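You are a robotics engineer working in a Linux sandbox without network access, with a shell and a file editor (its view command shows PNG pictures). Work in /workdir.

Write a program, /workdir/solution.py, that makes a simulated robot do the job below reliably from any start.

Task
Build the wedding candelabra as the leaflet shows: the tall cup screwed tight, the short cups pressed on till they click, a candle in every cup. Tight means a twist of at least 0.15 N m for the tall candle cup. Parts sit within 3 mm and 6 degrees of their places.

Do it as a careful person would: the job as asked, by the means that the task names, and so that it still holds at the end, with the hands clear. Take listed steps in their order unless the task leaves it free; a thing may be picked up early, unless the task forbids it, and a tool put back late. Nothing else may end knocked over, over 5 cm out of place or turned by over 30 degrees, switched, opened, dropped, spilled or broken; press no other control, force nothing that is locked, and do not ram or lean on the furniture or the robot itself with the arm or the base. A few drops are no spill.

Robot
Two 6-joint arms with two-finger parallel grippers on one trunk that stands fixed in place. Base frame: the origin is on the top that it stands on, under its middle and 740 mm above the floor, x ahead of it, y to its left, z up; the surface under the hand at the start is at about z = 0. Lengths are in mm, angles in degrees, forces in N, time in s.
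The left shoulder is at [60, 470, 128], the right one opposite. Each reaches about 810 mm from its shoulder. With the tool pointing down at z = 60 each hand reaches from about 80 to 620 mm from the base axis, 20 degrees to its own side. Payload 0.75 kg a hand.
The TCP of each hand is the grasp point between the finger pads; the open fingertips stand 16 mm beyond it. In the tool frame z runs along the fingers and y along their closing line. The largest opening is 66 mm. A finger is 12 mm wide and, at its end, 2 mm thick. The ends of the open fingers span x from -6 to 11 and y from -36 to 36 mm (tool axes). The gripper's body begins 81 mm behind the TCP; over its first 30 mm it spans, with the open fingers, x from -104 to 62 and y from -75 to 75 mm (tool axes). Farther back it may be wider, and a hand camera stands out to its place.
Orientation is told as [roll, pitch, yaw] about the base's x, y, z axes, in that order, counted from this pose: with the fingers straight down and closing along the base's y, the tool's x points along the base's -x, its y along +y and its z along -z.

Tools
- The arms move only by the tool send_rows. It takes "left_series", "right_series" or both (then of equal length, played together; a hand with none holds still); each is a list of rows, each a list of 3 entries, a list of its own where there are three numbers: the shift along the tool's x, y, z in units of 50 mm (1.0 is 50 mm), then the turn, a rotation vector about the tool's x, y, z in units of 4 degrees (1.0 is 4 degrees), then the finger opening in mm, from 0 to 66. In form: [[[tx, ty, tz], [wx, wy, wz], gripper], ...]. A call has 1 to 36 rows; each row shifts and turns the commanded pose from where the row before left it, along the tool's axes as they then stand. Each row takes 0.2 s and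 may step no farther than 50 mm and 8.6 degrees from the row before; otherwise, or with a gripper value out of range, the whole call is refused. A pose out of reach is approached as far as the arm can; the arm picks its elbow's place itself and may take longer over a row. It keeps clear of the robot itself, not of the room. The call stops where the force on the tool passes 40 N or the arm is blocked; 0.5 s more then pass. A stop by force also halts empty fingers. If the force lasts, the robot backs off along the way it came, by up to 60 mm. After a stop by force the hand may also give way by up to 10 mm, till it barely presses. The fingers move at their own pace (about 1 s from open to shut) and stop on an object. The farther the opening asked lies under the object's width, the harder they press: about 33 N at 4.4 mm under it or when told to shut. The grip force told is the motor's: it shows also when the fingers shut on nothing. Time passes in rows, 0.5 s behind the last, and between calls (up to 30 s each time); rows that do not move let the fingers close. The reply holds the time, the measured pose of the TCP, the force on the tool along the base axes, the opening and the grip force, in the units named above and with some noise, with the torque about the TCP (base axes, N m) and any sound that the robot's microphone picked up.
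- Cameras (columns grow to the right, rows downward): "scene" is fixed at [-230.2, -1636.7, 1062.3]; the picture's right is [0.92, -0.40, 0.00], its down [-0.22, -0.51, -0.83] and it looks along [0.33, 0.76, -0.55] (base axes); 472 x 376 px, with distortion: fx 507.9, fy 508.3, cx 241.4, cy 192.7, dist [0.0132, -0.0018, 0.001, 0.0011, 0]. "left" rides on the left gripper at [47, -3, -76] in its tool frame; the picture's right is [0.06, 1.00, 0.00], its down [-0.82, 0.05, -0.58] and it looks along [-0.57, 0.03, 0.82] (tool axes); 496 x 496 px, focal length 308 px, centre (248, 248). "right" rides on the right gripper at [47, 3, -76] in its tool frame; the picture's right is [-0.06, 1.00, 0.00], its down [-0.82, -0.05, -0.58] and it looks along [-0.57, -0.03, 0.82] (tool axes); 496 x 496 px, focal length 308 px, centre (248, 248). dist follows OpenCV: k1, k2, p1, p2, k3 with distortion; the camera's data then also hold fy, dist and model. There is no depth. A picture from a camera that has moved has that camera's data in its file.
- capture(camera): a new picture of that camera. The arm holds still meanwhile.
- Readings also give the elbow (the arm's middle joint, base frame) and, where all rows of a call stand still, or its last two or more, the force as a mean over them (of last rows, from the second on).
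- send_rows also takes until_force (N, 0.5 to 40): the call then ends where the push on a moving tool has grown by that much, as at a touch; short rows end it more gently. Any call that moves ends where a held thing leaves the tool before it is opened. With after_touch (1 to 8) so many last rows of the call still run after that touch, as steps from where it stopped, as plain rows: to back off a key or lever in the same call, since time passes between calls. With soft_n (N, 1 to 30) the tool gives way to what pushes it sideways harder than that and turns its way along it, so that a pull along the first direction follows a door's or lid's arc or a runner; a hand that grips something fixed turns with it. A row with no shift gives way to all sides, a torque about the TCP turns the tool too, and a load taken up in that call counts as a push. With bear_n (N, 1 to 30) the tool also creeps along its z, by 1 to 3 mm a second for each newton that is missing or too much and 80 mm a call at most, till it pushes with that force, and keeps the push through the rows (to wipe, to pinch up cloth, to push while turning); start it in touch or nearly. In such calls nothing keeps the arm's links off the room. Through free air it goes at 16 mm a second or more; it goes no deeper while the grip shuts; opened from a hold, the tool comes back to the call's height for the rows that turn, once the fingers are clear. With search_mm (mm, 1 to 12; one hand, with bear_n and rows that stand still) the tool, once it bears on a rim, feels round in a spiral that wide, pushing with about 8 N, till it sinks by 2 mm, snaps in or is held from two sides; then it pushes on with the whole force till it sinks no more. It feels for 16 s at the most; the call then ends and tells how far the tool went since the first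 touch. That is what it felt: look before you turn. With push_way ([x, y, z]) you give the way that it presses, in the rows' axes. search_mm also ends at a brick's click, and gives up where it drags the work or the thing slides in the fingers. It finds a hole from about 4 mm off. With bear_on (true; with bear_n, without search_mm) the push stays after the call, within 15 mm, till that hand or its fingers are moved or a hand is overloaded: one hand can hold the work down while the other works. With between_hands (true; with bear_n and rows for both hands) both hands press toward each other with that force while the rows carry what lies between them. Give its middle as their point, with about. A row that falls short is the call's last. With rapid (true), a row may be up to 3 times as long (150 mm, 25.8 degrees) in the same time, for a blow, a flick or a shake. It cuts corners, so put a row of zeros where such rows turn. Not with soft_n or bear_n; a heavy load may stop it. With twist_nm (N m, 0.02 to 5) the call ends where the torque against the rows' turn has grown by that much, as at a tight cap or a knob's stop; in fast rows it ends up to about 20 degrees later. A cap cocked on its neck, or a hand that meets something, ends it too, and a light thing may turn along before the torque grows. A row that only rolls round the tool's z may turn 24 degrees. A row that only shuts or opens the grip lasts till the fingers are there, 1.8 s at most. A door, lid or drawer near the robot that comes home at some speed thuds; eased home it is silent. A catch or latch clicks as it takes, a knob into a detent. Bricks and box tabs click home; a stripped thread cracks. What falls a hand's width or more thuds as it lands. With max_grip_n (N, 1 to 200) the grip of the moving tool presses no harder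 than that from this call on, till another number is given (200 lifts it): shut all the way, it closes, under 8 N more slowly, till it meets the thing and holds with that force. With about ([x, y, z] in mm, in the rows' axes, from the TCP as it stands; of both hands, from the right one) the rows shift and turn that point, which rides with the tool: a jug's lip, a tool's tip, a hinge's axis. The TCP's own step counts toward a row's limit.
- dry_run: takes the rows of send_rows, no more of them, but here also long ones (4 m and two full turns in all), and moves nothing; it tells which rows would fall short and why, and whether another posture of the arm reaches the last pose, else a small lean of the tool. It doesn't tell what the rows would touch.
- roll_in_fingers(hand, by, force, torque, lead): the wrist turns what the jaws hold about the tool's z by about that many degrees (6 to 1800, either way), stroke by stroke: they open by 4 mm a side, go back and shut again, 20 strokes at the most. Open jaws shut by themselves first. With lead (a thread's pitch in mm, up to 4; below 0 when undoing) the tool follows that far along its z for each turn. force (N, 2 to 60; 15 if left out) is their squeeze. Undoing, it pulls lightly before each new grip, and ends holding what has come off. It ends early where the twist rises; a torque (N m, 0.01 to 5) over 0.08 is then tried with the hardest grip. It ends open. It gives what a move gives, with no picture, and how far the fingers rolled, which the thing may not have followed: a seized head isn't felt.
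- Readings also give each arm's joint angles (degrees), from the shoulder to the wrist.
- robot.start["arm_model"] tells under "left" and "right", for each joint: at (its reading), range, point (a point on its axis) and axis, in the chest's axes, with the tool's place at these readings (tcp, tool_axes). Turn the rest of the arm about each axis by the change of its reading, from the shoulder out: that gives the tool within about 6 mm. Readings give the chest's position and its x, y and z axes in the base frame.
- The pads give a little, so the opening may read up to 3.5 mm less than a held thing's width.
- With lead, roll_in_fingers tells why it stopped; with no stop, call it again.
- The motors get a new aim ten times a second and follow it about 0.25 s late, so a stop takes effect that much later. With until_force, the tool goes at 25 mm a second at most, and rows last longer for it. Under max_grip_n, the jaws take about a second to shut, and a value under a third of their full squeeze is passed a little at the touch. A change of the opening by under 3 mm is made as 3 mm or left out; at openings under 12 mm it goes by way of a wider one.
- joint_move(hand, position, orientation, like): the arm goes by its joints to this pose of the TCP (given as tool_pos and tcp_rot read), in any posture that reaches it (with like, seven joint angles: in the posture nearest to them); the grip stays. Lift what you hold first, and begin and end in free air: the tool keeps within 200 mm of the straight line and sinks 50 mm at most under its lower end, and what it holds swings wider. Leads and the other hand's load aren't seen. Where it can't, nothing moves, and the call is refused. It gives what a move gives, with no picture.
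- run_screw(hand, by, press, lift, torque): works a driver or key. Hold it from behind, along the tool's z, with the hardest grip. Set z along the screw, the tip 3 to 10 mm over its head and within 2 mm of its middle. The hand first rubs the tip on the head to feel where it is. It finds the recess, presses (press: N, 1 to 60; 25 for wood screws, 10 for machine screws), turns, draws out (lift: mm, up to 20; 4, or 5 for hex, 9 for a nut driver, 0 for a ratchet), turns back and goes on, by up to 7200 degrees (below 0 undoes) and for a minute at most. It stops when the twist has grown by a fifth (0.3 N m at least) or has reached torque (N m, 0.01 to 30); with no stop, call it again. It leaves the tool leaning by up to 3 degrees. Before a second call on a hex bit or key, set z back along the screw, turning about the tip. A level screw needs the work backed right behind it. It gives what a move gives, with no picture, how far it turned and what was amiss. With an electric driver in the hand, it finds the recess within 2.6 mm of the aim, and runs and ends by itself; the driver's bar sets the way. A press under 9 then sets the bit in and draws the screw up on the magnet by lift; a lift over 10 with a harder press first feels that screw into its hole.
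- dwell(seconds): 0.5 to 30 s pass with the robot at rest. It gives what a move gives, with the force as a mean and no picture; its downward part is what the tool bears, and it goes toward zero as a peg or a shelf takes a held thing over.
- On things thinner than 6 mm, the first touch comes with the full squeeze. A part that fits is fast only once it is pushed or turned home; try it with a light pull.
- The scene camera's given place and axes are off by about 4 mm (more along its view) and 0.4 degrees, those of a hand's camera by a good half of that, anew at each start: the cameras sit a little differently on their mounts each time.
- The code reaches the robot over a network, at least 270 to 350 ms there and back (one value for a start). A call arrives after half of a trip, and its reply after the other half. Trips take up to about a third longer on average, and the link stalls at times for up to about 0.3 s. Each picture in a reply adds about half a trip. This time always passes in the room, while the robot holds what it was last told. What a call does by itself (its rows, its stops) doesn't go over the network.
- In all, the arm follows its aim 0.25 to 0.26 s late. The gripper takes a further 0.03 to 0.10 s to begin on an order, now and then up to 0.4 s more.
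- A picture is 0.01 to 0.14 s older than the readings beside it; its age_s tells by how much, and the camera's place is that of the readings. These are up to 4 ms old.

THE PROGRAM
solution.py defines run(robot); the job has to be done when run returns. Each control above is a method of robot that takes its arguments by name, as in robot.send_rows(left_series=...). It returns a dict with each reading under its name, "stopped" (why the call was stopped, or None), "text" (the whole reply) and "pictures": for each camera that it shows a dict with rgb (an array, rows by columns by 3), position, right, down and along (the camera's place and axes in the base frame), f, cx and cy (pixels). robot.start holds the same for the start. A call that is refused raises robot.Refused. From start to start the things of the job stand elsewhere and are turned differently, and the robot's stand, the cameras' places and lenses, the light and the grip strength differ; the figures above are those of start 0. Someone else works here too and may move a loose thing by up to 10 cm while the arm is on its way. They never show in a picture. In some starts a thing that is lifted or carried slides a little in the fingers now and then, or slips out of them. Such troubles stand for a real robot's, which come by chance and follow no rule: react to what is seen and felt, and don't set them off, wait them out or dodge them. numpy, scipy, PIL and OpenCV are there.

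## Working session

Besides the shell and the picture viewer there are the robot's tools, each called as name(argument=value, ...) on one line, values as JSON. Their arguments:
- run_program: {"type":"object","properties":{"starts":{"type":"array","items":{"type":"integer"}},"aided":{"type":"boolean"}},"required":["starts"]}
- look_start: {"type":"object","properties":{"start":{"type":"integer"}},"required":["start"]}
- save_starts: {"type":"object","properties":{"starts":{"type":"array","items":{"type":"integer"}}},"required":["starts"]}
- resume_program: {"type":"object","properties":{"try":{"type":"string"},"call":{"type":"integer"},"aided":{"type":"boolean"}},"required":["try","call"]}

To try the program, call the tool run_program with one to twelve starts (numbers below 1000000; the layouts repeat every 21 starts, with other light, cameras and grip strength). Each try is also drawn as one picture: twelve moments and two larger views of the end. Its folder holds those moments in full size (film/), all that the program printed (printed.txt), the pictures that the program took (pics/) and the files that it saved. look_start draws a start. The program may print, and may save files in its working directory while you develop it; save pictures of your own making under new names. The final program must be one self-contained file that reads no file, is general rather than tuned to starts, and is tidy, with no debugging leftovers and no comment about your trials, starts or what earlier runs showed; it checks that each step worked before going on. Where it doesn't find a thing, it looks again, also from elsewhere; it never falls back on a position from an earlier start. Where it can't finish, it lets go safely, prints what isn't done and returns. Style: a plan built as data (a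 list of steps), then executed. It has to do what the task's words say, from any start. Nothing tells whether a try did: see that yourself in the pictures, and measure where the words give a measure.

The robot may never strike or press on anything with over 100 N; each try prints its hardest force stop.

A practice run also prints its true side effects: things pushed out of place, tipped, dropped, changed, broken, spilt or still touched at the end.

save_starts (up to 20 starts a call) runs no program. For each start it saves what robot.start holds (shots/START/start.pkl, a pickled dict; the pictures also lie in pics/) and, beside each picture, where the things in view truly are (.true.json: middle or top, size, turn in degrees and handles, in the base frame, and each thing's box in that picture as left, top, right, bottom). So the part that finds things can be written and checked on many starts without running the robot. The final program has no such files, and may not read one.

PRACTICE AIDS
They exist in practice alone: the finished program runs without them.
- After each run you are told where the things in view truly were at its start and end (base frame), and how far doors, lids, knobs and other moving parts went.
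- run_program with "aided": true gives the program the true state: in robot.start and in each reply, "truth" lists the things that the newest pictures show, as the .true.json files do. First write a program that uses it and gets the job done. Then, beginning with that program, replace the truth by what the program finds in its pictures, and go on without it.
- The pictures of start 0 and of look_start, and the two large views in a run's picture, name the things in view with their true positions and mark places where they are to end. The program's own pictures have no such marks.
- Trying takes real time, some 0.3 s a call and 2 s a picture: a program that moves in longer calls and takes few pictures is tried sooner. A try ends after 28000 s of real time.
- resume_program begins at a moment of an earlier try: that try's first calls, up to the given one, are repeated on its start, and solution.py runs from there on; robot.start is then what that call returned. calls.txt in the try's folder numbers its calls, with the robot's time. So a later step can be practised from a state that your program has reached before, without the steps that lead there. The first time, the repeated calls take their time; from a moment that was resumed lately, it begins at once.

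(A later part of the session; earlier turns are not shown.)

run_program(starts=[20,41,86,87,88,89,90,91,92,93,94,95])

```text
start 20: the program ran to its end; ended at 2015 s after 1214 calls; force stops 0; side effects: none; picture: runs/039_start20/film.png
truly, at the start (base frame, mm): marble plinth middle [360.0, -130.0, 58.0], turned -90.0 degrees; rose ring middle [455.0, -315.0, 19.0], turned -90.0 degrees; candelabra column middle [433.0, -469.0, 28.0], turned -123.0 degrees; candelabra crosspiece middle [260.0, -324.0, 18.0], turned -64.0 degrees; drip dish middle [143.0, -30.0, 7.0], turned -114.0 degrees; drip dish middle [245.0, -33.0, 7.0], turned 89.0 degrees; drip dish middle [601.0, 159.0, 7.0], turned 23.0 degrees; drip dish middle [329.0, 170.0, 7.0], turned 109.0 degrees; dinner candle middle [445.0, -5.0, 63.0], turned -90.0 degrees; dinner candle middle [445.0, 45.0, 63.0], turned -90.0 degrees; dinner candle middle [445.0, 95.0, 63.0], turned -90.0 degrees; dinner candle middle [445.0, 145.0, 63.0], turned -90.0 degrees; dinner candle middle [445.0, 195.0, 63.0], turned -90.0 degrees; tall candle cup middle [289.0, -529.0, 30.0], turned 78.0 degrees; short candle cup middle [230.0, -131.0, 20.0], turned 123.0 degrees; short candle cup middle [313.0, 13.0, 20.0], turned 28.0 degrees
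truly, at the end (base frame, mm): marble plinth middle [361.0, -130.0, 58.0], turned -90.0 degrees; rose ring middle [360.0, -128.0, 43.0], turned -92.0 degrees; candelabra column middle [361.0, -129.0, 62.0], turned -53.0 degrees; candelabra crosspiece middle [361.0, -130.0, 108.0], turned -90.0 degrees; drip dish middle [445.0, -129.0, 118.0], turned -153.0 degrees; drip dish middle [360.0, -45.0, 118.0], turned 121.0 degrees; drip dish middle [276.0, -130.0, 118.0], turned 2.0 degrees; drip dish middle [362.0, -215.0, 118.0], turned 89.0 degrees; dinner candle middle [276.0, -130.0, 189.0], turned -99.0 degrees; dinner candle middle [361.0, -215.0, 189.0], turned -158.0 degrees; dinner candle middle [361.0, -130.0, 198.0], turned -161.0 degrees; dinner candle middle [361.0, -44.0, 189.0], turned -109.0 degrees; dinner candle middle [446.0, -130.0, 189.0], turned -170.0 degrees; tall candle cup middle [360.0, -130.0, 135.0], turned 127.0 degrees; short candle cup middle [446.0, -129.0, 136.0], turned 104.0 degrees; short candle cup middle [276.0, -130.0, 136.0], turned 90.0 degrees

start 41: the program ran to its end; ended at 2101 s after 1261 calls; force stops 0; side effects: none; picture: runs/039_start41/film.png
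truly, at the start (base frame, mm): marble plinth middle [360.0, -130.0, 58.0], turned -90.0 degrees; rose ring middle [455.0, -315.0, 19.0], turned -90.0 degrees; candelabra column middle [433.0, -469.0, 28.0], turned -123.0 degrees; candelabra crosspiece middle [260.0, -324.0, 18.0], turned -64.0 degrees; drip dish middle [143.0, -30.0, 7.0], turned -114.0 degrees; drip dish middle [245.0, -33.0, 7.0], turned 89.0 degrees; drip dish middle [601.0, 159.0, 7.0], turned 23.0 degrees; drip dish middle [329.0, 170.0, 7.0], turned 109.0 degrees; dinner candle middle [445.0, -5.0, 63.0], turned -90.0 degrees; dinner candle middle [445.0, 45.0, 63.0], turned -90.0 degrees; dinner candle middle [445.0, 95.0, 63.0], turned -90.0 degrees; dinner candle middle [445.0, 145.0, 63.0], turned -90.0 degrees; dinner candle middle [445.0, 195.0, 63.0], turned -90.0 degrees; tall candle cup middle [289.0, -529.0, 30.0], turned 78.0 degrees; short candle cup middle [230.0, -131.0, 20.0], turned 123.0 degrees; short candle cup middle [313.0, 13.0, 20.0], turned 28.0 degrees
truly, at the end (base frame, mm): marble plinth middle [360.0, -135.0, 58.0], turned -93.0 degrees; rose ring middle [361.0, -134.0, 43.0], turned -93.0 degrees; candelabra column middle [361.0, -134.0, 62.0], turned -67.0 degrees; candelabra crosspiece middle [361.0, -135.0, 108.0], turned -93.0 degrees; drip dish middle [445.0, -140.0, 118.0], turned -157.0 degrees; drip dish middle [365.0, -50.0, 118.0], turned 128.0 degrees; drip dish middle [276.0, -131.0, 118.0], turned -1.0 degrees; drip dish middle [357.0, -220.0, 118.0], turned 87.0 degrees; dinner candle middle [275.0, -130.0, 189.0], turned -114.0 degrees; dinner candle middle [356.0, -219.0, 189.0], turned -163.0 degrees; dinner candle middle [360.0, -135.0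, 198.0], turned -163.0 degrees; dinner candle middle [365.0, -49.0, 189.0], turned -112.0 degrees; dinner candle middle [445.0, -138.0, 189.0], turned -176.0 degrees; tall candle cup middle [360.0, -135.0, 135.0], turned 124.0 degrees; short candle cup middle [365.0, -50.0, 136.0], turned 120.0 degrees; short candle cup middle [276.0, -130.0, 136.0], turned 91.0 degrees
column: the column is not where it was

start 86: the program ran to its end; ended at 1747 s after 1125 calls; force stops 0; side effects: none; picture: runs/039_start86/film.png
truly, at the start (base frame, mm): marble plinth middle [361.0, -117.0, 58.0], turned -91.0 degrees; rose ring middle [447.0, -305.0, 19.0], turned -90.0 degrees; candelabra column middle [420.0, -439.0, 28.0], turned 94.0 degrees; candelabra crosspiece middle [234.0, -333.0, 18.0], turned -14.0 degrees; drip dish middle [143.0, -21.0, 7.0], turned -138.0 degrees; drip dish middle [162.0, 118.0, 7.0], turned -74.0 degrees; drip dish middle [230.0, -125.0, 7.0], turned -10.0 degrees; drip dish middle [358.0, 191.0, 7.0], turned -90.0 degrees; dinner candle middle [476.0, -3.0, 63.0], turned -90.0 degrees; dinner candle middle [476.0, 47.0, 63.0], turned -90.0 degrees; dinner candle middle [476.0, 97.0, 63.0], turned -90.0 degrees; dinner candle middle [475.0, 147.0, 63.0], turned -90.0 degrees; dinner candle middle [475.0, 197.0, 63.0], turned -90.0 degrees; tall candle cup middle [338.0, -531.0, 30.0], turned 150.0 degrees; short candle cup middle [215.0, -53.0, 20.0], turned -179.0 degrees; short candle cup middle [489.0, -147.0, 20.0], turned -26.0 degrees
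truly, at the end (base frame, mm): marble plinth middle [363.0, -117.0, 58.0], turned -92.0 degrees; rose ring middle [365.0, -117.0, 43.0], turned -92.0 degrees; candelabra column middle [364.0, -117.0, 62.0], turned 151.0 degrees; candelabra crosspiece middle [363.0, -117.0, 108.0], turned -3.0 degrees; drip dish middle [359.0, -202.0, 118.0], turned 170.0 degrees; drip dish middle [367.0, -32.0, 118.0], turned -85.0 degrees; drip dish middle [449.0, -121.0, 118.0], turned -1.0 degrees; drip dish middle [279.0, -114.0, 118.0], turned -149.0 degrees; dinner candle middle [449.0, -121.0, 189.0], turned -93.0 degrees; dinner candle middle [363.0, -117.0, 198.0], turned -116.0 degrees; dinner candle middle [279.0, -114.0, 189.0], turned -127.0 degrees; dinner candle middle [359.0, -202.0, 189.0], turned -166.0 degrees; dinner candle middle [367.0, -32.0, 189.0], turned -122.0 degrees; tall candle cup middle [363.0, -117.0, 135.0], turned -176.0 degrees; short candle cup middle [278.0, -114.0, 136.0], turned -130.0 degrees; short candle cup middle [367.0, -32.0, 136.0], turned -13.0 degrees

start 87: the program ran to its end; ended at 1768 s after 1107 calls; force stops 0; side effects: none; picture: runs/039_start87/film.png
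truly, at the start (base frame, mm): marble plinth middle [339.0, -169.0, 58.0], turned -85.0 degrees; rose ring middle [455.0, -365.0, 19.0], turned -90.0 degrees; candelabra column middle [441.0, -568.0, 28.0], turned 160.0 degrees; candelabra crosspiece middle [256.0, -388.0, 18.0], turned -32.0 degrees; drip dish middle [112.0, -135.0, 7.0], turned 36.0 degrees; drip dish middle [217.0, 73.0, 7.0], turned -164.0 degrees; drip dish middle [281.0, -37.0, 7.0], turned -80.0 degrees; drip dish middle [548.0, 99.0, 7.0], turned -76.0 degrees; dinner candle middle [421.0, -38.0, 63.0], turned -74.0 degrees; dinner candle middle [407.0, 10.0, 63.0], turned -74.0 degrees; dinner candle middle [393.0, 58.0, 63.0], turned -74.0 degrees; dinner candle middle [379.0, 106.0, 63.0], turned -74.0 degrees; dinner candle middle [365.0, 154.0, 63.0], turned -74.0 degrees; tall candle cup middle [180.0, -574.0, 30.0], turned 151.0 degrees; short candle cup middle [486.0, -206.0, 20.0], turned -70.0 degrees; short candle cup middle [287.0, 145.0, 20.0], turned -93.0 degrees
truly, at the end (base frame, mm): marble plinth middle [338.0, -171.0, 58.0], turned -87.0 degrees; rose ring middle [339.0, -170.0, 43.0], turned -88.0 degrees; candelabra column middle [339.0, -171.0, 62.0], turned -166.0 degrees; candelabra crosspiece middle [338.0, -171.0, 108.0], turned 3.0 degrees; drip dish middle [422.0, -167.0, 118.0], turned -2.0 degrees; drip dish middle [334.0, -86.0, 118.0], turned 168.0 degrees; drip dish middle [343.0, -256.0, 118.0], turned -38.0 degrees; drip dish middle [254.0, -175.0, 118.0], turned -154.0 degrees; dinner candle middle [423.0, -167.0, 189.0], turned -141.0 degrees; dinner candle middle [334.0, -86.0, 189.0], turned -114.0 degrees; dinner candle middle [338.0, -170.0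, 198.0], turned -61.0 degrees; dinner candle middle [342.0, -256.0, 189.0], turned -90.0 degrees; dinner candle middle [254.0, -175.0, 189.0], turned -66.0 degrees; tall candle cup middle [338.0, -171.0, 135.0], turned -169.0 degrees; short candle cup middle [423.0, -166.0, 136.0], turned -103.0 degrees; short candle cup middle [343.0, -256.0, 136.0], turned -117.0 degrees

start 88: the program ran to its end; ended at 1899 s after 1139 calls; force stops 0; side effects: none; picture: runs/039_start88/film.png
truly, at the start (base frame, mm): marble plinth middle [360.0, -130.0, 58.0], turned -90.0 degrees; rose ring middle [455.0, -315.0, 19.0], turned -90.0 degrees; candelabra column middle [397.0, -509.0, 28.0], turned -35.0 degrees; candelabra crosspiece middle [276.0, -319.0, 18.0], turned -33.0 degrees; drip dish middle [324.0, -1.0, 7.0], turned 52.0 degrees; drip dish middle [209.0, -90.0, 7.0], turned -21.0 degrees; drip dish middle [558.0, 169.0, 7.0], turned 0.0 degrees; drip dish middle [144.0, 127.0, 7.0], turned 85.0 degrees; dinner candle middle [431.0, -3.0, 63.0], turned -88.0 degrees; dinner candle middle [428.0, 97.0, 63.0], turned -88.0 degrees; dinner candle middle [427.0, 147.0, 63.0], turned -88.0 degrees; dinner candle middle [425.0, 197.0, 63.0], turned -88.0 degrees; tall candle cup middle [193.0, -541.0, 30.0], turned 100.0 degrees; short candle cup middle [136.0, -29.0, 20.0], turned 95.0 degrees; short candle cup middle [474.0, -158.0, 20.0], turned -59.0 degrees; short candle cup middle [221.0, 63.0, 20.0], turned 36.0 degrees
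truly, at the end (base frame, mm): marble plinth middle [359.0, -135.0, 58.0], turned -92.0 degrees; rose ring middle [360.0, -134.0, 43.0], turned -92.0 degrees; candelabra column middle [358.0, -134.0, 62.0], turned 14.0 degrees; candelabra crosspiece middle [359.0, -134.0, 108.0], turned -2.0 degrees; drip dish middle [356.0, -220.0, 118.0], turned 144.0 degrees; drip dish middle [362.0, -49.0, 118.0], turned 16.0 degrees; drip dish middle [273.0, -131.0, 118.0], turned 9.0 degrees; drip dish middle [444.0, -137.0, 118.0], turned 45.0 degrees; dinner candle middle [273.0, -131.0, 189.0], turned -101.0 degrees; dinner candle middle [358.0, -134.0, 198.0], turned -130.0 degrees; dinner candle middle [356.0, -219.0, 189.0], turned -88.0 degrees; dinner candle middle [361.0, -49.0, 189.0], turned -100.0 degrees; dinner candle middle [444.0, -137.0, 189.0], turned -150.0 degrees; tall candle cup middle [359.0, -135.0, 135.0], turned 161.0 degrees; short candle cup middle [361.0, -49.0, 136.0], turned 62.0 degrees; short candle cup middle [444.0, -137.0, 136.0], turned -50.0 degrees

start 89: the program ran to its end; ended at 1914 s after 1189 calls; force stops 0; side effects: none; picture: runs/039_start89/film.png
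truly, at the start (base frame, mm): marble plinth middle [343.0, -123.0, 58.0], turned -86.0 degrees; rose ring middle [455.0, -315.0, 19.0], turned -90.0 degrees; candelabra column middle [285.0, -523.0, 28.0], turned -119.0 degrees; candelabra crosspiece middle [264.0, -318.0, 18.0], turned -40.0 degrees; drip dish middle [140.0, 128.0, 7.0], turned 138.0 degrees; drip dish middle [209.0, 1.0, 7.0], turned -85.0 degrees; drip dish middle [574.0, 180.0, 7.0], turned -55.0 degrees; drip dish middle [465.0, -91.0, 7.0], turned -30.0 degrees; dinner candle middle [442.0, 18.0, 63.0], turned -81.0 degrees; dinner candle middle [434.0, 67.0, 63.0], turned -81.0 degrees; dinner candle middle [426.0, 117.0, 63.0], turned -81.0 degrees; dinner candle middle [417.0, 166.0, 63.0], turned -81.0 degrees; dinner candle middle [409.0, 215.0, 63.0], turned -81.0 degrees; tall candle cup middle [352.0, -488.0, 30.0], turned -82.0 degrees; short candle cup middle [446.0, -163.0, 20.0], turned -169.0 degrees; short candle cup middle [238.0, -72.0, 20.0], turned 103.0 degrees
truly, at the end (base frame, mm): marble plinth middle [346.0, -121.0, 58.0], turned -88.0 degrees; rose ring middle [347.0, -119.0, 43.0], turned -87.0 degrees; candelabra column middle [347.0, -121.0, 62.0], turned -36.0 degrees; candelabra crosspiece middle [347.0, -121.0, 108.0], turned 2.0 degrees; drip dish middle [351.0, -206.0, 118.0], turned 111.0 degrees; drip dish middle [343.0, -35.0, 118.0], turned -104.0 degrees; drip dish middle [262.0, -125.0, 118.0], turned -72.0 degrees; drip dish middle [431.0, -118.0, 118.0], turned 48.0 degrees; dinner candle middle [432.0, -118.0, 189.0], turned -98.0 degrees; dinner candle middle [347.0, -121.0, 198.0], turned -110.0 degrees; dinner candle middle [350.0, -206.0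, 189.0], turned -76.0 degrees; dinner candle middle [261.0, -124.0, 189.0], turned -119.0 degrees; dinner candle middle [344.0, -36.0, 189.0], turned -98.0 degrees; tall candle cup middle [346.0, -121.0, 135.0], turned -77.0 degrees; short candle cup middle [344.0, -36.0, 136.0], turned -128.0 degrees; short candle cup middle [350.0, -206.0, 136.0], turned 136.0 degrees

start 90: the program ran to its end; ended at 1720 s after 1062 calls; force stops 0; side effects: none; picture: runs/039_start90/film.png
truly, at the start (base frame, mm): marble plinth middle [360.0, -230.0, 58.0], turned -90.0 degrees; rose ring middle [455.0, -415.0, 19.0], turned -90.0 degrees; candelabra column middle [123.0, -624.0, 28.0], turned 73.0 degrees; candelabra crosspiece middle [282.0, -418.0, 18.0], turned -47.0 degrees; drip dish middle [220.0, -216.0, 7.0], turned -96.0 degrees; drip dish middle [231.0, -94.0, 7.0], turned 17.0 degrees; drip dish middle [332.0, 50.0, 7.0], turned -136.0 degrees; dinner candle middle [476.0, -110.0, 63.0], turned -75.0 degrees; dinner candle middle [463.0, -62.0, 63.0], turned -75.0 degrees; dinner candle middle [451.0, -13.0, 63.0], turned -75.0 degrees; dinner candle middle [438.0, 35.0, 63.0], turned -75.0 degrees; dinner candle middle [425.0, 83.0, 63.0], turned -75.0 degrees; tall candle cup middle [384.0, -628.0, 30.0], turned -67.0 degrees; short candle cup middle [511.0, -535.0, 20.0], turned -153.0 degrees; short candle cup middle [203.0, 4.0, 20.0], turned -79.0 degrees; short candle cup middle [341.0, -111.0, 20.0], turned -104.0 degrees
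truly, at the end (base frame, mm): marble plinth middle [361.0, -230.0, 58.0], turned -91.0 degrees; rose ring middle [362.0, -230.0, 43.0], turned -90.0 degrees; candelabra column middle [361.0, -230.0, 62.0], turned -167.0 degrees; candelabra crosspiece middle [360.0, -231.0, 108.0], turned -1.0 degrees; drip dish middle [446.0, -232.0, 118.0], turned -131.0 degrees; drip dish middle [276.0, -229.0, 118.0], turned 60.0 degrees; drip dish middle [359.0, -316.0, 118.0], turned -3.0 degrees; drip dish middle [361.0, -145.0, 118.0], turned -146.0 degrees; dinner candle middle [445.0, -232.0, 189.0], turned -116.0 degrees; dinner candle middle [362.0, -146.0, 189.0], turned -86.0 degrees; dinner candle middle [361.0, -231.0, 198.0], turned -86.0 degrees; dinner candle middle [275.0, -230.0, 189.0], turned -86.0 degrees; tall candle cup middle [361.0, -230.0, 135.0], turned -25.0 degrees; short candle cup middle [359.0, -316.0, 136.0], turned -115.0 degrees; short candle cup middle [275.0, -230.0, 136.0], turned -96.0 degrees; short candle cup middle [445.0, -232.0, 136.0], turned -123.0 degrees

start 91: the program ran to its end; ended at 1654 s after 1048 calls; force stops 0; side effects: none; picture: runs/039_start91/film.png
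truly, at the start (base frame, mm): marble plinth middle [354.0, -316.0, 58.0], turned -93.0 degrees; rose ring middle [455.0, -515.0, 19.0], turned -90.0 degrees; candelabra column middle [175.0, -707.0, 28.0], turned -132.0 degrees; candelabra crosspiece middle [278.0, -538.0, 18.0], turned -64.0 degrees; drip dish middle [255.0, -171.0, 7.0], turned -10.0 degrees; drip dish middle [258.0, -24.0, 7.0], turned 98.0 degrees; drip dish middle [102.0, -201.0, 7.0], turned -68.0 degrees; drip dish middle [41.0, -109.0, 7.0], turned 171.0 degrees; dinner candle middle [468.0, -182.0, 63.0], turned -80.0 degrees; dinner candle middle [459.0, -132.0, 63.0], turned -80.0 degrees; dinner candle middle [450.0, -83.0, 63.0], turned -80.0 degrees; dinner candle middle [441.0, -34.0, 63.0], turned -80.0 degrees; dinner candle middle [433.0, 15.0, 63.0], turned -80.0 degrees; tall candle cup middle [521.0, -651.0, 30.0], turned -31.0 degrees; short candle cup middle [154.0, -349.0, 20.0], turned -20.0 degrees; short candle cup middle [227.0, -272.0, 20.0], turned 74.0 degrees
truly, at the end (base frame, mm): marble plinth middle [351.0, -318.0, 58.0], turned -94.0 degrees; rose ring middle [353.0, -318.0, 43.0], turned -93.0 degrees; candelabra column middle [352.0, -319.0, 62.0], turned -48.0 degrees; candelabra crosspiece middle [352.0, -318.0, 108.0], turned -4.0 degrees; drip dish middle [347.0, -403.0, 118.0], turned -24.0 degrees; drip dish middle [437.0, -324.0, 118.0], turned 77.0 degrees; drip dish middle [358.0, -234.0, 118.0], turned -111.0 degrees; drip dish middle [267.0, -313.0, 118.0], turned 138.0 degrees; dinner candle middle [437.0, -324.0, 189.0], turned -124.0 degrees; dinner candle middle [357.0, -234.0, 189.0], turned -95.0 degrees; dinner candle middle [352.0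, -319.0, 198.0], turned -104.0 degrees; dinner candle middle [347.0, -404.0, 189.0], turned -124.0 degrees; dinner candle middle [267.0, -314.0, 189.0], turned -93.0 degrees; tall candle cup middle [351.0, -318.0, 135.0], turned -9.0 degrees; short candle cup middle [347.0, -403.0, 136.0], turned -71.0 degrees; short candle cup middle [357.0, -234.0, 136.0], turned 61.0 degrees

start 92: the program ran to its end; ended at 1675 s after 1050 calls; force stops 0; side effects: none; picture: runs/039_start92/film.png
truly, at the start (base frame, mm): marble plinth middle [330.0, -211.0, 58.0], turned -90.0 degrees; rose ring middle [455.0, -415.0, 19.0], turned -90.0 degrees; candelabra column middle [502.0, -529.0, 28.0], turned 106.0 degrees; candelabra crosspiece middle [264.0, -437.0, 18.0], turned -32.0 degrees; drip dish middle [127.0, -114.0, 7.0], turned -131.0 degrees; drip dish middle [195.0, 105.0, 7.0], turned 0.0 degrees; drip dish middle [376.0, -93.0, 7.0], turned 154.0 degrees; drip dish middle [350.0, 94.0, 7.0], turned -97.0 degrees; dinner candle middle [457.0, -114.0, 63.0], turned -90.0 degrees; dinner candle middle [457.0, -64.0, 63.0], turned -90.0 degrees; dinner candle middle [457.0, -14.0, 63.0], turned -90.0 degrees; dinner candle middle [457.0, 36.0, 63.0], turned -90.0 degrees; dinner candle middle [457.0, 86.0, 63.0], turned -90.0 degrees; tall candle cup middle [480.0, -590.0, 30.0], turned 81.0 degrees; short candle cup middle [314.0, -8.0, 20.0], turned -107.0 degrees; short candle cup middle [165.0, -193.0, 20.0], turned 177.0 degrees
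truly, at the end (base frame, mm): marble plinth middle [332.0, -210.0, 58.0], turned -91.0 degrees; rose ring middle [333.0, -210.0, 43.0], turned -91.0 degrees; candelabra column middle [332.0, -211.0, 62.0], turned 176.0 degrees; candelabra crosspiece middle [332.0, -210.0, 108.0], turned -1.0 degrees; drip dish middle [418.0, -211.0, 118.0], turned -173.0 degrees; drip dish middle [332.0, -295.0, 118.0], turned -53.0 degrees; drip dish middle [334.0, -125.0, 118.0], turned 112.0 degrees; drip dish middle [247.0, -209.0, 118.0], turned -97.0 degrees; dinner candle middle [333.0, -210.0, 198.0], turned -71.0 degrees; dinner candle middle [417.0, -212.0, 189.0], turned -130.0 degrees; dinner candle middle [334.0, -125.0, 189.0], turned -93.0 degrees; dinner candle middle [332.0, -296.0, 189.0], turned -77.0 degrees; dinner candle middle [247.0, -209.0, 189.0], turned -74.0 degrees; tall candle cup middle [332.0, -210.0, 135.0], turned 117.0 degrees; short candle cup middle [333.0, -125.0, 136.0], turned -119.0 degrees; short candle cup middle [247.0, -209.0, 136.0], turned -160.0 degrees
column: the column is not where it was

start 93: the program ran to its end; ended at 1798 s after 1119 calls; force stops 0; side effects: none; picture: runs/039_start93/film.png
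truly, at the start (base frame, mm): marble plinth middle [356.0, -319.0, 58.0], turned -87.0 degrees; rose ring middle [455.0, -515.0, 19.0], turned -90.0 degrees; candelabra column middle [254.0, -725.0, 28.0], turned 42.0 degrees; candelabra crosspiece middle [253.0, -533.0, 18.0], turned -58.0 degrees; drip dish middle [63.0, -176.0, 7.0], turned 172.0 degrees; drip dish middle [146.0, 6.0, 7.0], turned 144.0 degrees; drip dish middle [169.0, -325.0, 7.0], turned 42.0 degrees; drip dish middle [543.0, -7.0, 7.0], turned 165.0 degrees; dinner candle middle [439.0, -166.0, 63.0], turned -83.0 degrees; dinner candle middle [433.0, -117.0, 63.0], turned -83.0 degrees; dinner candle middle [427.0, -67.0, 63.0], turned -83.0 degrees; dinner candle middle [421.0, -17.0, 63.0], turned -83.0 degrees; dinner candle middle [414.0, 32.0, 63.0], turned -83.0 degrees; tall candle cup middle [500.0, -634.0, 30.0], turned -113.0 degrees; short candle cup middle [465.0, -269.0, 20.0], turned -158.0 degrees; short candle cup middle [234.0, -203.0, 20.0], turned 129.0 degrees
truly, at the end (base frame, mm): marble plinth middle [355.0, -321.0, 58.0], turned -89.0 degrees; rose ring middle [357.0, -321.0, 43.0], turned -89.0 degrees; candelabra column middle [356.0, -321.0, 62.0], turned 113.0 degrees; candelabra crosspiece middle [356.0, -321.0, 108.0], turned 1.0 degrees; drip dish middle [357.0, -406.0, 118.0], turned 132.0 degrees; drip dish middle [441.0, -319.0, 118.0], turned 105.0 degrees; drip dish middle [355.0, -235.0, 118.0], turned 31.0 degrees; drip dish middle [271.0, -321.0, 118.0], turned 158.0 degrees; dinner candle middle [441.0, -320.0, 189.0], turned -132.0 degrees; dinner candle middle [355.0, -236.0, 189.0], turned -93.0 degrees; dinner candle middle [355.0,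 -321.0, 198.0], turned -103.0 degrees; dinner candle middle [356.0, -405.0, 189.0], turned -122.0 degrees; dinner candle middle [271.0, -322.0, 189.0], turned -103.0 degrees; tall candle cup middle [355.0, -321.0, 135.0], turned -102.0 degrees; short candle cup middle [441.0, -320.0, 136.0], turned -163.0 degrees; short candle cup middle [357.0, -406.0, 136.0], turned 81.0 degrees
crosspiece: the right arm stopped short: stopped in row 11 (right hand): the held thing left the tool; the commanded pose is now the measured one

start 94: the program ran to its end; ended at 1920 s after 1167 calls; force stops 0; side effects: none; picture: runs/039_start94/film.png
truly, at the start (base frame, mm): marble plinth middle [353.0, -136.0, 58.0], turned -90.0 degrees; rose ring middle [431.0, -338.0, 19.0], turned 179.0 degrees; candelabra column middle [497.0, -457.0, 28.0], turned -82.0 degrees; candelabra crosspiece middle [229.0, -359.0, 18.0], turned 3.0 degrees; drip dish middle [227.0, -69.0, 7.0], turned 71.0 degrees; drip dish middle [129.0, 183.0, 7.0], turned 168.0 degrees; drip dish middle [148.0, 57.0, 7.0], turned -113.0 degrees; drip dish middle [242.0, 100.0, 7.0], turned 80.0 degrees; dinner candle middle [486.0, -5.0, 63.0], turned -84.0 degrees; dinner candle middle [481.0, 45.0, 63.0], turned -84.0 degrees; dinner candle middle [476.0, 95.0, 63.0], turned -84.0 degrees; dinner candle middle [470.0, 145.0, 63.0], turned -84.0 degrees; dinner candle middle [465.0, 194.0, 63.0], turned -84.0 degrees; tall candle cup middle [269.0, -527.0, 30.0], turned -14.0 degrees; short candle cup middle [202.0, -180.0, 20.0], turned 109.0 degrees; short candle cup middle [472.0, -133.0, 20.0], turned 101.0 degrees
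truly, at the end (base frame, mm): marble plinth middle [354.0, -139.0, 58.0], turned -91.0 degrees; rose ring middle [355.0, -138.0, 43.0], turned 179.0 degrees; candelabra column middle [354.0, -138.0, 62.0], turned -47.0 degrees; candelabra crosspiece middle [353.0, -139.0, 108.0], turned -1.0 degrees; drip dish middle [268.0, -137.0, 118.0], turned 110.0 degrees; drip dish middle [352.0, -224.0, 118.0], turned 135.0 degrees; drip dish middle [355.0, -54.0, 118.0], turned -145.0 degrees; drip dish middle [438.0, -140.0, 118.0], turned 49.0 degrees; dinner candle middle [439.0, -141.0, 189.0], turned -96.0 degrees; dinner candle middle [356.0, -54.0, 189.0], turned -77.0 degrees; dinner candle middle [269.0, -137.0, 189.0], turned -125.0 degrees; dinner candle middle [351.0, -223.0, 189.0], turned -145.0 degrees; dinner candle middle [353.0, -139.0, 198.0], turned -136.0 degrees; tall candle cup middle [354.0, -139.0, 135.0], turned 33.0 degrees; short candle cup middle [268.0, -137.0, 136.0], turned 129.0 degrees; short candle cup middle [355.0, -54.0, 136.0], turned 118.0 degrees

start 95: the program ran to its end; ended at 3335 s after 2548 calls; force stops 1, the hardest at 48 N; side effects: none; picture: runs/039_start95/film.png
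truly, at the start (base frame, mm): marble plinth middle [409.0, -133.0, 58.0], turned -92.0 degrees; rose ring middle [429.0, -298.0, 19.0], turned 94.0 degrees; candelabra column middle [224.0, -415.0, 28.0], turned 59.0 degrees; candelabra crosspiece middle [212.0, -235.0, 18.0], turned -79.0 degrees; drip dish middle [144.0, 21.0, 7.0], turned 59.0 degrees; drip dish middle [155.0, 122.0, 7.0], turned 12.0 degrees; drip dish middle [235.0, 122.0, 7.0], turned -4.0 degrees; drip dish middle [319.0, 213.0, 7.0], turned -162.0 degrees; dinner candle middle [460.0, -11.0, 63.0], turned -77.0 degrees; dinner candle middle [449.0, 38.0, 63.0], turned -77.0 degrees; dinner candle middle [438.0, 87.0, 63.0], turned -77.0 degrees; dinner candle middle [427.0, 136.0, 63.0], turned -77.0 degrees; dinner candle middle [416.0, 184.0, 63.0], turned -77.0 degrees; tall candle cup middle [342.0, -442.0, 30.0], turned 162.0 degrees; short candle cup middle [291.0, -84.0, 20.0], turned 34.0 degrees; short candle cup middle [89.0, -58.0, 20.0], turned 67.0 degrees
truly, at the end (base frame, mm): marble plinth middle [409.0, -136.0, 58.0], turned -95.0 degrees; rose ring middle [409.0, -135.0, 43.0], turned 86.0 degrees; candelabra column middle [409.0, -136.0, 62.0], turned 42.0 degrees; candelabra crosspiece middle [409.0, -135.0, 108.0], turned -95.0 degrees; drip dish middle [494.0, -142.0, 118.0], turned 15.0 degrees; drip dish middle [416.0, -51.0, 118.0], turned 7.0 degrees; drip dish middle [402.0, -220.0, 118.0], turned -30.0 degrees; drip dish middle [324.0, -128.0, 118.0], turned 152.0 degrees; dinner candle middle [493.0, -142.0, 189.0], turned -89.0 degrees; dinner candle middle [324.0, -129.0, 189.0], turned -102.0 degrees; dinner candle middle [402.0, -220.0, 189.0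], turned -137.0 degrees; dinner candle middle [408.0, -136.0, 198.0], turned -130.0 degrees; dinner candle middle [415.0, -51.0, 189.0], turned -113.0 degrees; tall candle cup middle [409.0, -136.0, 135.0], turned 174.0 degrees; short candle cup middle [494.0, -142.0, 136.0], turned 23.0 degrees; short candle cup middle [324.0, -129.0, 136.0], turned 114.0 degrees
near drip dish: the left arm stopped short: stopped in row 1 (left hand): the force on the tool passed its limit at 48 N (the readings are from after the stop); the commanded pose is now the measured one
left short cup: the short cup does not go in
far candle: the candle does not go in
right candle: the candle does not go in
```

View /workdir/runs/039_start95/film.png

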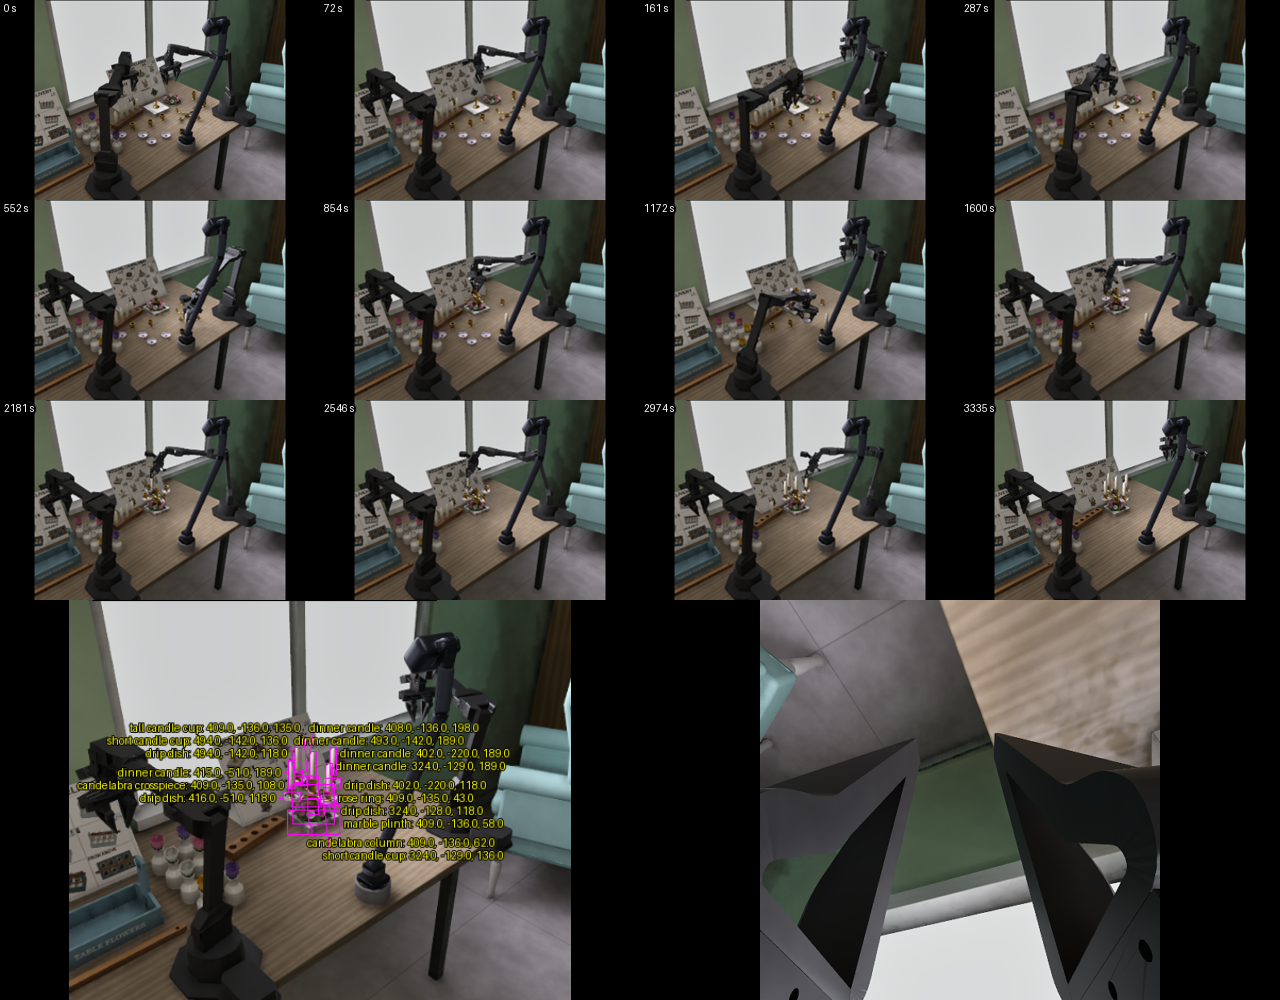

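```bash
cd /workdir && ls runs/039_start95 && wc -l runs/039_start95/calls.txt && head -5 runs/039_start95/calls.txt | cut -c1-250 && grep -n -i "force on the tool" runs/039_start95/calls.txt | cut -c1-250 | head; ls runs/039_start95/pics | wc -l; ls src dev
```

```text
calls.txt
film
film.png
pics
printed.txt
solution.py
2548 runs/039_start95/calls.txt
1 0.9 s joint_move
2 1.9 s joint_move
3 7.1 s send_rows
4 15.1 s send_rows
5 18.5 s send_rows
450
dev:
SS.pkl
ana.py
base0.py
bench0.pkl
bench1.pkl
bench11.pkl
bench13.pkl
bench16.pkl
bench18.pkl
bench3.pkl
bias.py
bias2.py
body.py
c2.py
c3.py
c4.py
cal.py
cal0.pkl
cal1.pkl
cal11.pkl
cal13.pkl
cal16.pkl
cal18.pkl
cal3.pkl
candles.pkl
candles.py
case.py
clicks.py
closing.py
det0.py
det1.py
det2.py
dig.py
drift.py
drift2.py
exp1.py
exp2.py
fing.py
fitk.py
fric.py
gfit.py
heldc.py
ins.py
inserts.py
kin0.py
lag.py
lag2.py
lay.py
load.py
m1.py
obs.py
off.py
plan0.py
prof.py
prof2.py
qual.py
raw.py
rect.py
right.py
right2.py
ring.py
show.py
slid.py
slid2.py
slides.py
stiff.py
stiff2.py
strip.py
sub.py
sv.py
tail_all.py
tail_dev.py
tail_drift.py
tail_drop.py
tail_dry.py
tail_dry2.py
tail_dry3.py
tail_fric.py
tail_pre.py
tail_ring.py
tail_servo.py
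tail_survey.py
tail_t1.py
tail_tw.py
truepose.py
trunk.py
v1.py
v2.py

src:
10_geometry.py
20_shapes.py
30_vision.py
40_arm.py
50_calibration.py
60_bench.py
70_grips.py
80_skills.py
90_plan.py
```

```bash
cd /workdir && cat src/80_skills.py
```

```text
# ---------------------------------------------------------------- handling

# how a part may shift and turn in the fingers, in the tool's axes: as it is gripped, and when it slides
GRIPPED, SLID = (1.5, 0.6, 1.5, 0.3, 0.6, 0.5), (2, 0.6, 2.5, 0.6, 3, 0.6)
SINKS, SWINGS = range(-9, 25, 3), (-7, 0, 7, 20)        # how far it may have slid and turned
# where a part that does not go in, or that sticks, is tried next; x points away from the shoulder
FEELS = np.vstack([MIDDLE, circle(0.9, 0, 5, 180), circle(1.8, 0, 8, 180), circle(3.4, 0, 2, 180)])
SHAKES = np.vstack([(-1.3, 0, 0), MIDDLE, circle(1.3, 0, 3, 120), circle(2.4, 0, 4, 180)])
TIGHT, STROKE = 0.22, 135


def lower(arm, goal, stride=6.0, slack=-np.inf):
    """Brings the tool straight down in steps that correct its drift. Only within slack of the goal may it touch."""
    height, free = arm.goal[2, 3] - goal[2, 3], None
    for step, height in enumerate(np.linspace(height, 0, int(max(height, 0) / stride) + 2)[1:]):
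        if step:
            arm.learn()
        arm.follow([shift(z=height) @ goal])
        free = arm.support if free is None else min(free, arm.support) if step > 1 else arm.support
        if arm.support > free + 9 and arm.pose[2, 3] > goal[2, 3] + slack:
            raise Trouble("the hand meets something on its way down")


def rise(arm, height, stride=5.0):
    """Lifts the tool straight up; at the edge of its reach it leans as much as it must."""
    leans = turn("y", sorted(range(-12, 13, 2), key=abs))
    levels = [shift(z=z) @ arm.goal @ leans for z in np.linspace(0, height, int(height / stride) + 2)[1:]]
    arm.follow([poses[arm.reaches(poses).argmax()] for poses in levels if arm.reaches(poses).any()] or [arm.goal])


def close_on(bench, arm, thing, grip):
    """Comes down over a part, looks at it once more and shuts the fingers on it; grip is in the part's frame."""
    shape = thing.shape
    above = shift(z=hover_for(shape))
    arm.failed.append(thing.pose @ grip)
    bench.travel(arm, above @ thing.pose @ grip)
    arm.set_fingers(opening_for(shape))
    pose, quality = fit_loose(thing, [arm.look()], bench.standing(thing))
    if quality < 0.33:
        bench.lose(thing)
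        raise Trouble(f"the {shape.name} is not where it was")
    thing.pose, grasp = pose, pose @ grip
    arm.follow([shift(z=-8) @ above @ grasp])
    arm.align(MIDDLE, grasp[:2, 3], 1.2)
    lower(arm, grasp, stride=8, slack=3)
    for _ in range(3):
        if arm.miss()[2] > 1.5:
            arm.learn(1.0)
            arm.follow([grasp])
    arm.align(MIDDLE, grasp[:2, 3], 0.9)
    if arm.miss()[2] > 9:
        raise Trouble(f"the hand does not get down to the {shape.name}")
    arm.set_fingers(0, FIRM if thing.lies else SQUEEZE[shape])
    if not arm.grips(shape):
        arm.set_fingers(opening_for(shape))
        bench.lose(thing)
        raise Trouble(f"the fingers do not shut on the {shape.name}")
    arm.failed.pop()


def take(bench, move):
    arm, thing = move.arm, move.thing
    close_on(bench, arm, thing, move.spin @ move.grip)
    pose = inv(arm.pose) @ thing.pose @ move.spin
    thing.pose = shift(y=-apply(pose, move.grip[:3, 3])[1]) @ pose
    arm.held = thing
    rise(arm, lift_for(thing.shape), stride=4)


def sight_held(arm):
    """Looks how the part lies in the fingers, in case it has slid; returns the view, without the part."""
    def refit(spread, sunk=0, swung=0):
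        pose = shift(z=-sunk) @ view.tool @ turn("y", swung) @ thing.pose
        return fit(thing.shape, pose, [view], spread, pivot=inv(pose) @ view.tool)

    view, thing = arm.look(), arm.held
    pose, quality = refit(GRIPPED)
    slid = best_of(refit(GRIPPED, sunk) for sunk in SINKS)
    turned = best_of(refit(SLID, sunk, swung) for sunk, swung in product((0, 5, 10, 15), SWINGS))
    for (other, rival), margin in ((slid, 0.1), (turned, 0.15)):
        if rival > quality + margin:
            pose, quality = other, rival
    if quality < 0.3 or not arm.grips(thing.shape):
        raise Trouble(f"the {thing.shape.name} is not seen in the fingers")
    thing.pose = inv(view.tool) @ pose
    view.cover(thing.shape, pose)
    return view


def vantages(bench, arm, view, above, guide):
    """Two tool poses near the one above the seat, from which the camera sees the guide past the part in the hand."""
    ahead = turn("z", yaw_of(above) + 180)
    forth, aside = (-90, -65, -40, -20, 0, 20, 40), (-100, -70, -45, -25, 0, 25, 45, 70, 100)
    offsets = np.array(list(product(forth, aside, (0, 25))), float)
    poses = shift(*apply(ahead, offsets).T) @ above
    points = apply(guide.pose, guide.shape.edges(apply(inv(guide.pose), (above @ arm.mount)[:3, 3]))[0])
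    points = np.vstack([points + step for step in circle(5, 0, 4)])
    shown = np.array([view.shows(view.pixels(apply(inv(pose @ arm.mount), points))).mean() for pose in poses])
    free = arm.reaches(poses) & (bench.room(arm, poses, arm.gap, bench.standing(), arm.held) > 12)
    merit = np.where(free, shown - norm(offsets) / 250, -np.inf)
    first = merit.argmax()
    second = np.where(norm(offsets[:, :2] - offsets[first, :2]) > 40, merit, -np.inf).argmax()
    return [poses[i] for i in (second, first) if free[i] and shown[i] > 0.3]


def sight_seat(bench, arm, step):
    """Brings the part over its place and measures that place, by the parts that guide it there."""
    def guide_at(shape, z):
        return Thing(shape, shift(*seat[:2, 3], z + seat[2, 3] - step.seat[2, 3]) @ turn("z", yaw_of(seat)))

    seat, views = bench.seat(step), []
    view = sight_held(arm)
    place = easiest_turn(bench, arm, seat, step.entry)
    if place is None:
        raise Trouble(f"the {step.shape.name} cannot be put in as it is held")
    above = shift(z=step.entry + 24) @ place @ inv(arm.held.pose)
    for pose in vantages(bench, arm, view, above, guide_at(*step.guides[0])) + [above]:
        bench.travel(arm, pose)
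        views.append(sight_held(arm))
    spin, found = inv(seat) @ place, []
    for shape, z in step.guides:
        guide, spread = guide_at(shape, z), 1.0 if found else 3.5
        pose, quality = fit(shape, guide.pose, views, (spread, spread, 0.6, 0, 0, 0), found)
        if quality < 0.35:
            raise Trouble(f"the {shape.name} is not seen where the {step.shape.name} belongs")
        seat = pose @ inv(guide.pose) @ seat
        found.append(Thing(shape, pose))
    return seat @ spin


def height_over(arm, place):
    return (arm.pose @ arm.held.pose)[2, 3] - place[2, 3]


def dip(arm, place, height, free, push):
    """Lowers the part by the shoulder alone, which keeps it from drifting; says whether it got down to the height."""
    step = -2.0 / arm.slope(LIFT, arm.held.pose[:3, 3])[2]
    arm.turn_only({LIFT: step})
    for _ in range(12):
        if height_over(arm, place) < height or arm.support > free + push:
            break
        arm.drive([arm.aim + step * np.eye(6)[LIFT]])
    return height_over(arm, place) < height


def sink(arm, place, free, push, floor=-7.0):
    """Lowers the part till it bears with the push, or to the floor; returns how far above its place it is then."""
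    goal = place @ inv(arm.held.pose)
    aim = height_over(arm, place)
    while aim > floor - 24 and height_over(arm, place) > floor:
        aim -= 4.0 if aim > floor + 16 else 2.0
        arm.follow([shift(z=aim) @ goal])
        if arm.support > free + push:
            break
    return height_over(arm, place)


def insert(arm, place, gates, rest):
    """Threads the part over or into its counterpart, which narrows at each of the gates' heights.

    It is to come to rest no higher than given.
    """
    name, bottom, goal = arm.held.shape.name, arm.held.pose[:3, 3], place @ inv(arm.held.pose)
    outward = turn("z", polar(arm.side, goal)[0])
    lower(arm, shift(z=gates[0] + 4) @ goal, stride=5)
    free = arm.support
    for gate, following in zip(gates, gates[1:] + (None,)):
        for offset in apply(outward, FEELS):
            arm.align(bottom, (place[:3, 3] + offset)[:2], 0.5)
            if dip(arm, place, max(gate - 3, rest), free, 5):
                break
            arm.follow([shift(z=gate + height) @ goal for height in (3, 6, 8)])
            arm.follow([shift(*offset) @ shift(z=gate + 3) @ goal])
        else:
            raise Trouble(f"the {name} does not go in")
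        floor = following + 4 if following else -7
        height = sink(arm, place, free, 6, floor)
        for offset in apply(outward, SHAKES):
            if height < max(floor, rest):
                break
            arm.follow([shift(z=height + 6) @ goal])
            arm.align(bottom, (place[:3, 3] + offset)[:2], 0.6, tries=3)
            height = sink(arm, shift(*offset) @ place, free, 6, floor)
        if height > max(floor, rest):
            raise Trouble(f"the {name} sticks {height:.0f} mm above its place")
    if height < floor and arm.support < free + 4:
        raise Trouble(f"the {name} meets nothing in its place")


def push_down(arm):
    """Pushes straight down on what the tool bears on, harder and harder, till it clicks or the tool slips."""
    start = arm.pose[:3, 3]
    arm.aim, arm.heading = arm.joints, np.eye(6)[LIFT]
    for push in range(6, 60, 3):
        if arm.clicked or arm.support > 30 or norm(arm.pose[:3, 3] - start) > (8 if arm.held else 2.5):
            break
        arm.drive([arm.aim], push)
        arm.learn(0.6, (ELBOW, WRIST))
    arm.turn_only({})


def press_home(bench, cup):
    """Unless the cup has clicked, presses it down with a fingertip on either side of its rim."""
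    if any(arm.clicked for arm in bench.arms.values()):
        return
    arm, tips = bench.arms["right"], np.array([7.0, 0, 16])
    rim = shift(*apply(cup.pose, (0, 0, cup.shape.height)))
    goals = rim @ tool_axes(polar(arm.side, rim)[0], np.arange(6, 30, 2)) @ shift(*-tips)
    goal = goals[arm.reaches(shift(z=32) @ goals).argmax()]
    bench.travel(arm, shift(z=24) @ goal)
    arm.set_fingers(25.5)
    lower(arm, shift(z=6) @ goal)
    free = arm.support
    arm.align(tips, cup.xy, 0.6)
    for depth in range(-3, 18, 3):
        arm.follow([shift(z=-depth) @ goal])
        if arm.support > free + 5 or (depth > 0 and arm.miss()[2] > 5):
            break
    push_down(arm)
    arm.goal = arm.pose
    rise(arm, 35)
    if not arm.clicked:
        raise Trouble(f"the {cup.shape.name} does not click")


def start_thread(arm):
    arm.turn_only({})
    arm.roll_to(STROKE)


def screw_tight(bench, cup):
    """Turns the cup down its thread, stroke by stroke, till it bears the twist that counts as tight."""
    arm, frictions = bench.arms["right"], [0.06]
    cup.pose = shift(*cup.pose[:3, 3]) @ turn("z", polar(arm.side, cup.pose)[0])
    close_on(bench, arm, cup, shift(z=cup.shape.grip_height - 5) @ tool_axes(0))
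    arm.turn_only({})
    for _ in range(14):
        arm.roll_to(STROKE, twist_nm=TIGHT)
        if np.degrees(arm.aim[ROLL]) > STROKE - 1:
            frictions.append(arm.twisting)
        elif bears_twist(arm, np.median(frictions) + TIGHT):
            cup.pose[2, 3] = POST_TOP
            return step_back(arm, cup.shape)
        arm.set_fingers(release_for(cup.shape))
        arm.roll_to(-STROKE)
        arm.set_fingers(0)
        if not arm.grips(cup.shape):
            break
    step_back(arm, cup.shape)
    raise Trouble(f"the {cup.shape.name} does not get tight")


def bears_twist(arm, torque):
    """Turns on in small steps; says whether the twist rises to the torque."""
    for _ in range(16):
        arm.roll_to(np.degrees(arm.aim[ROLL]) + 0.5)
        if arm.twisting > torque:
            return True
    return False


def step_back(arm, shape):
    arm.turn_only({})
    arm.set_fingers(release_for(shape))
    arm.goal = arm.pose
    rise(arm, hover_for(shape))


def let_go(arm, pose):
    thing, arm.held = arm.held, None
    thing.pose = pose
    step_back(arm, thing.shape)


def set_down(bench, arm, place):
    shape = arm.held.shape
    bench.travel(arm, shift(z=35) @ place @ inv(arm.held.pose))
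    with suppress(Trouble):
        sight_held(arm)
    lower(arm, shift(z=8) @ place @ inv(arm.held.pose))
    if sink(arm, place, arm.support, 3) > 3:
        raise Trouble(f"the {shape.name} does not come down on the table")
    let_go(arm, place)


def put_aside(bench, arm):
    """Sets what the arm holds down on a free spot nearby."""
    for spot in bench.free_spots(arm.held.shape, arm.pose[:2, 3], most=30):
        place = easiest_turn(bench, arm, spot, 25)
        if place is not None:
            return set_down(bench, arm, place)
    raise Trouble(f"there is no free spot for the {arm.held.shape.name}")
```

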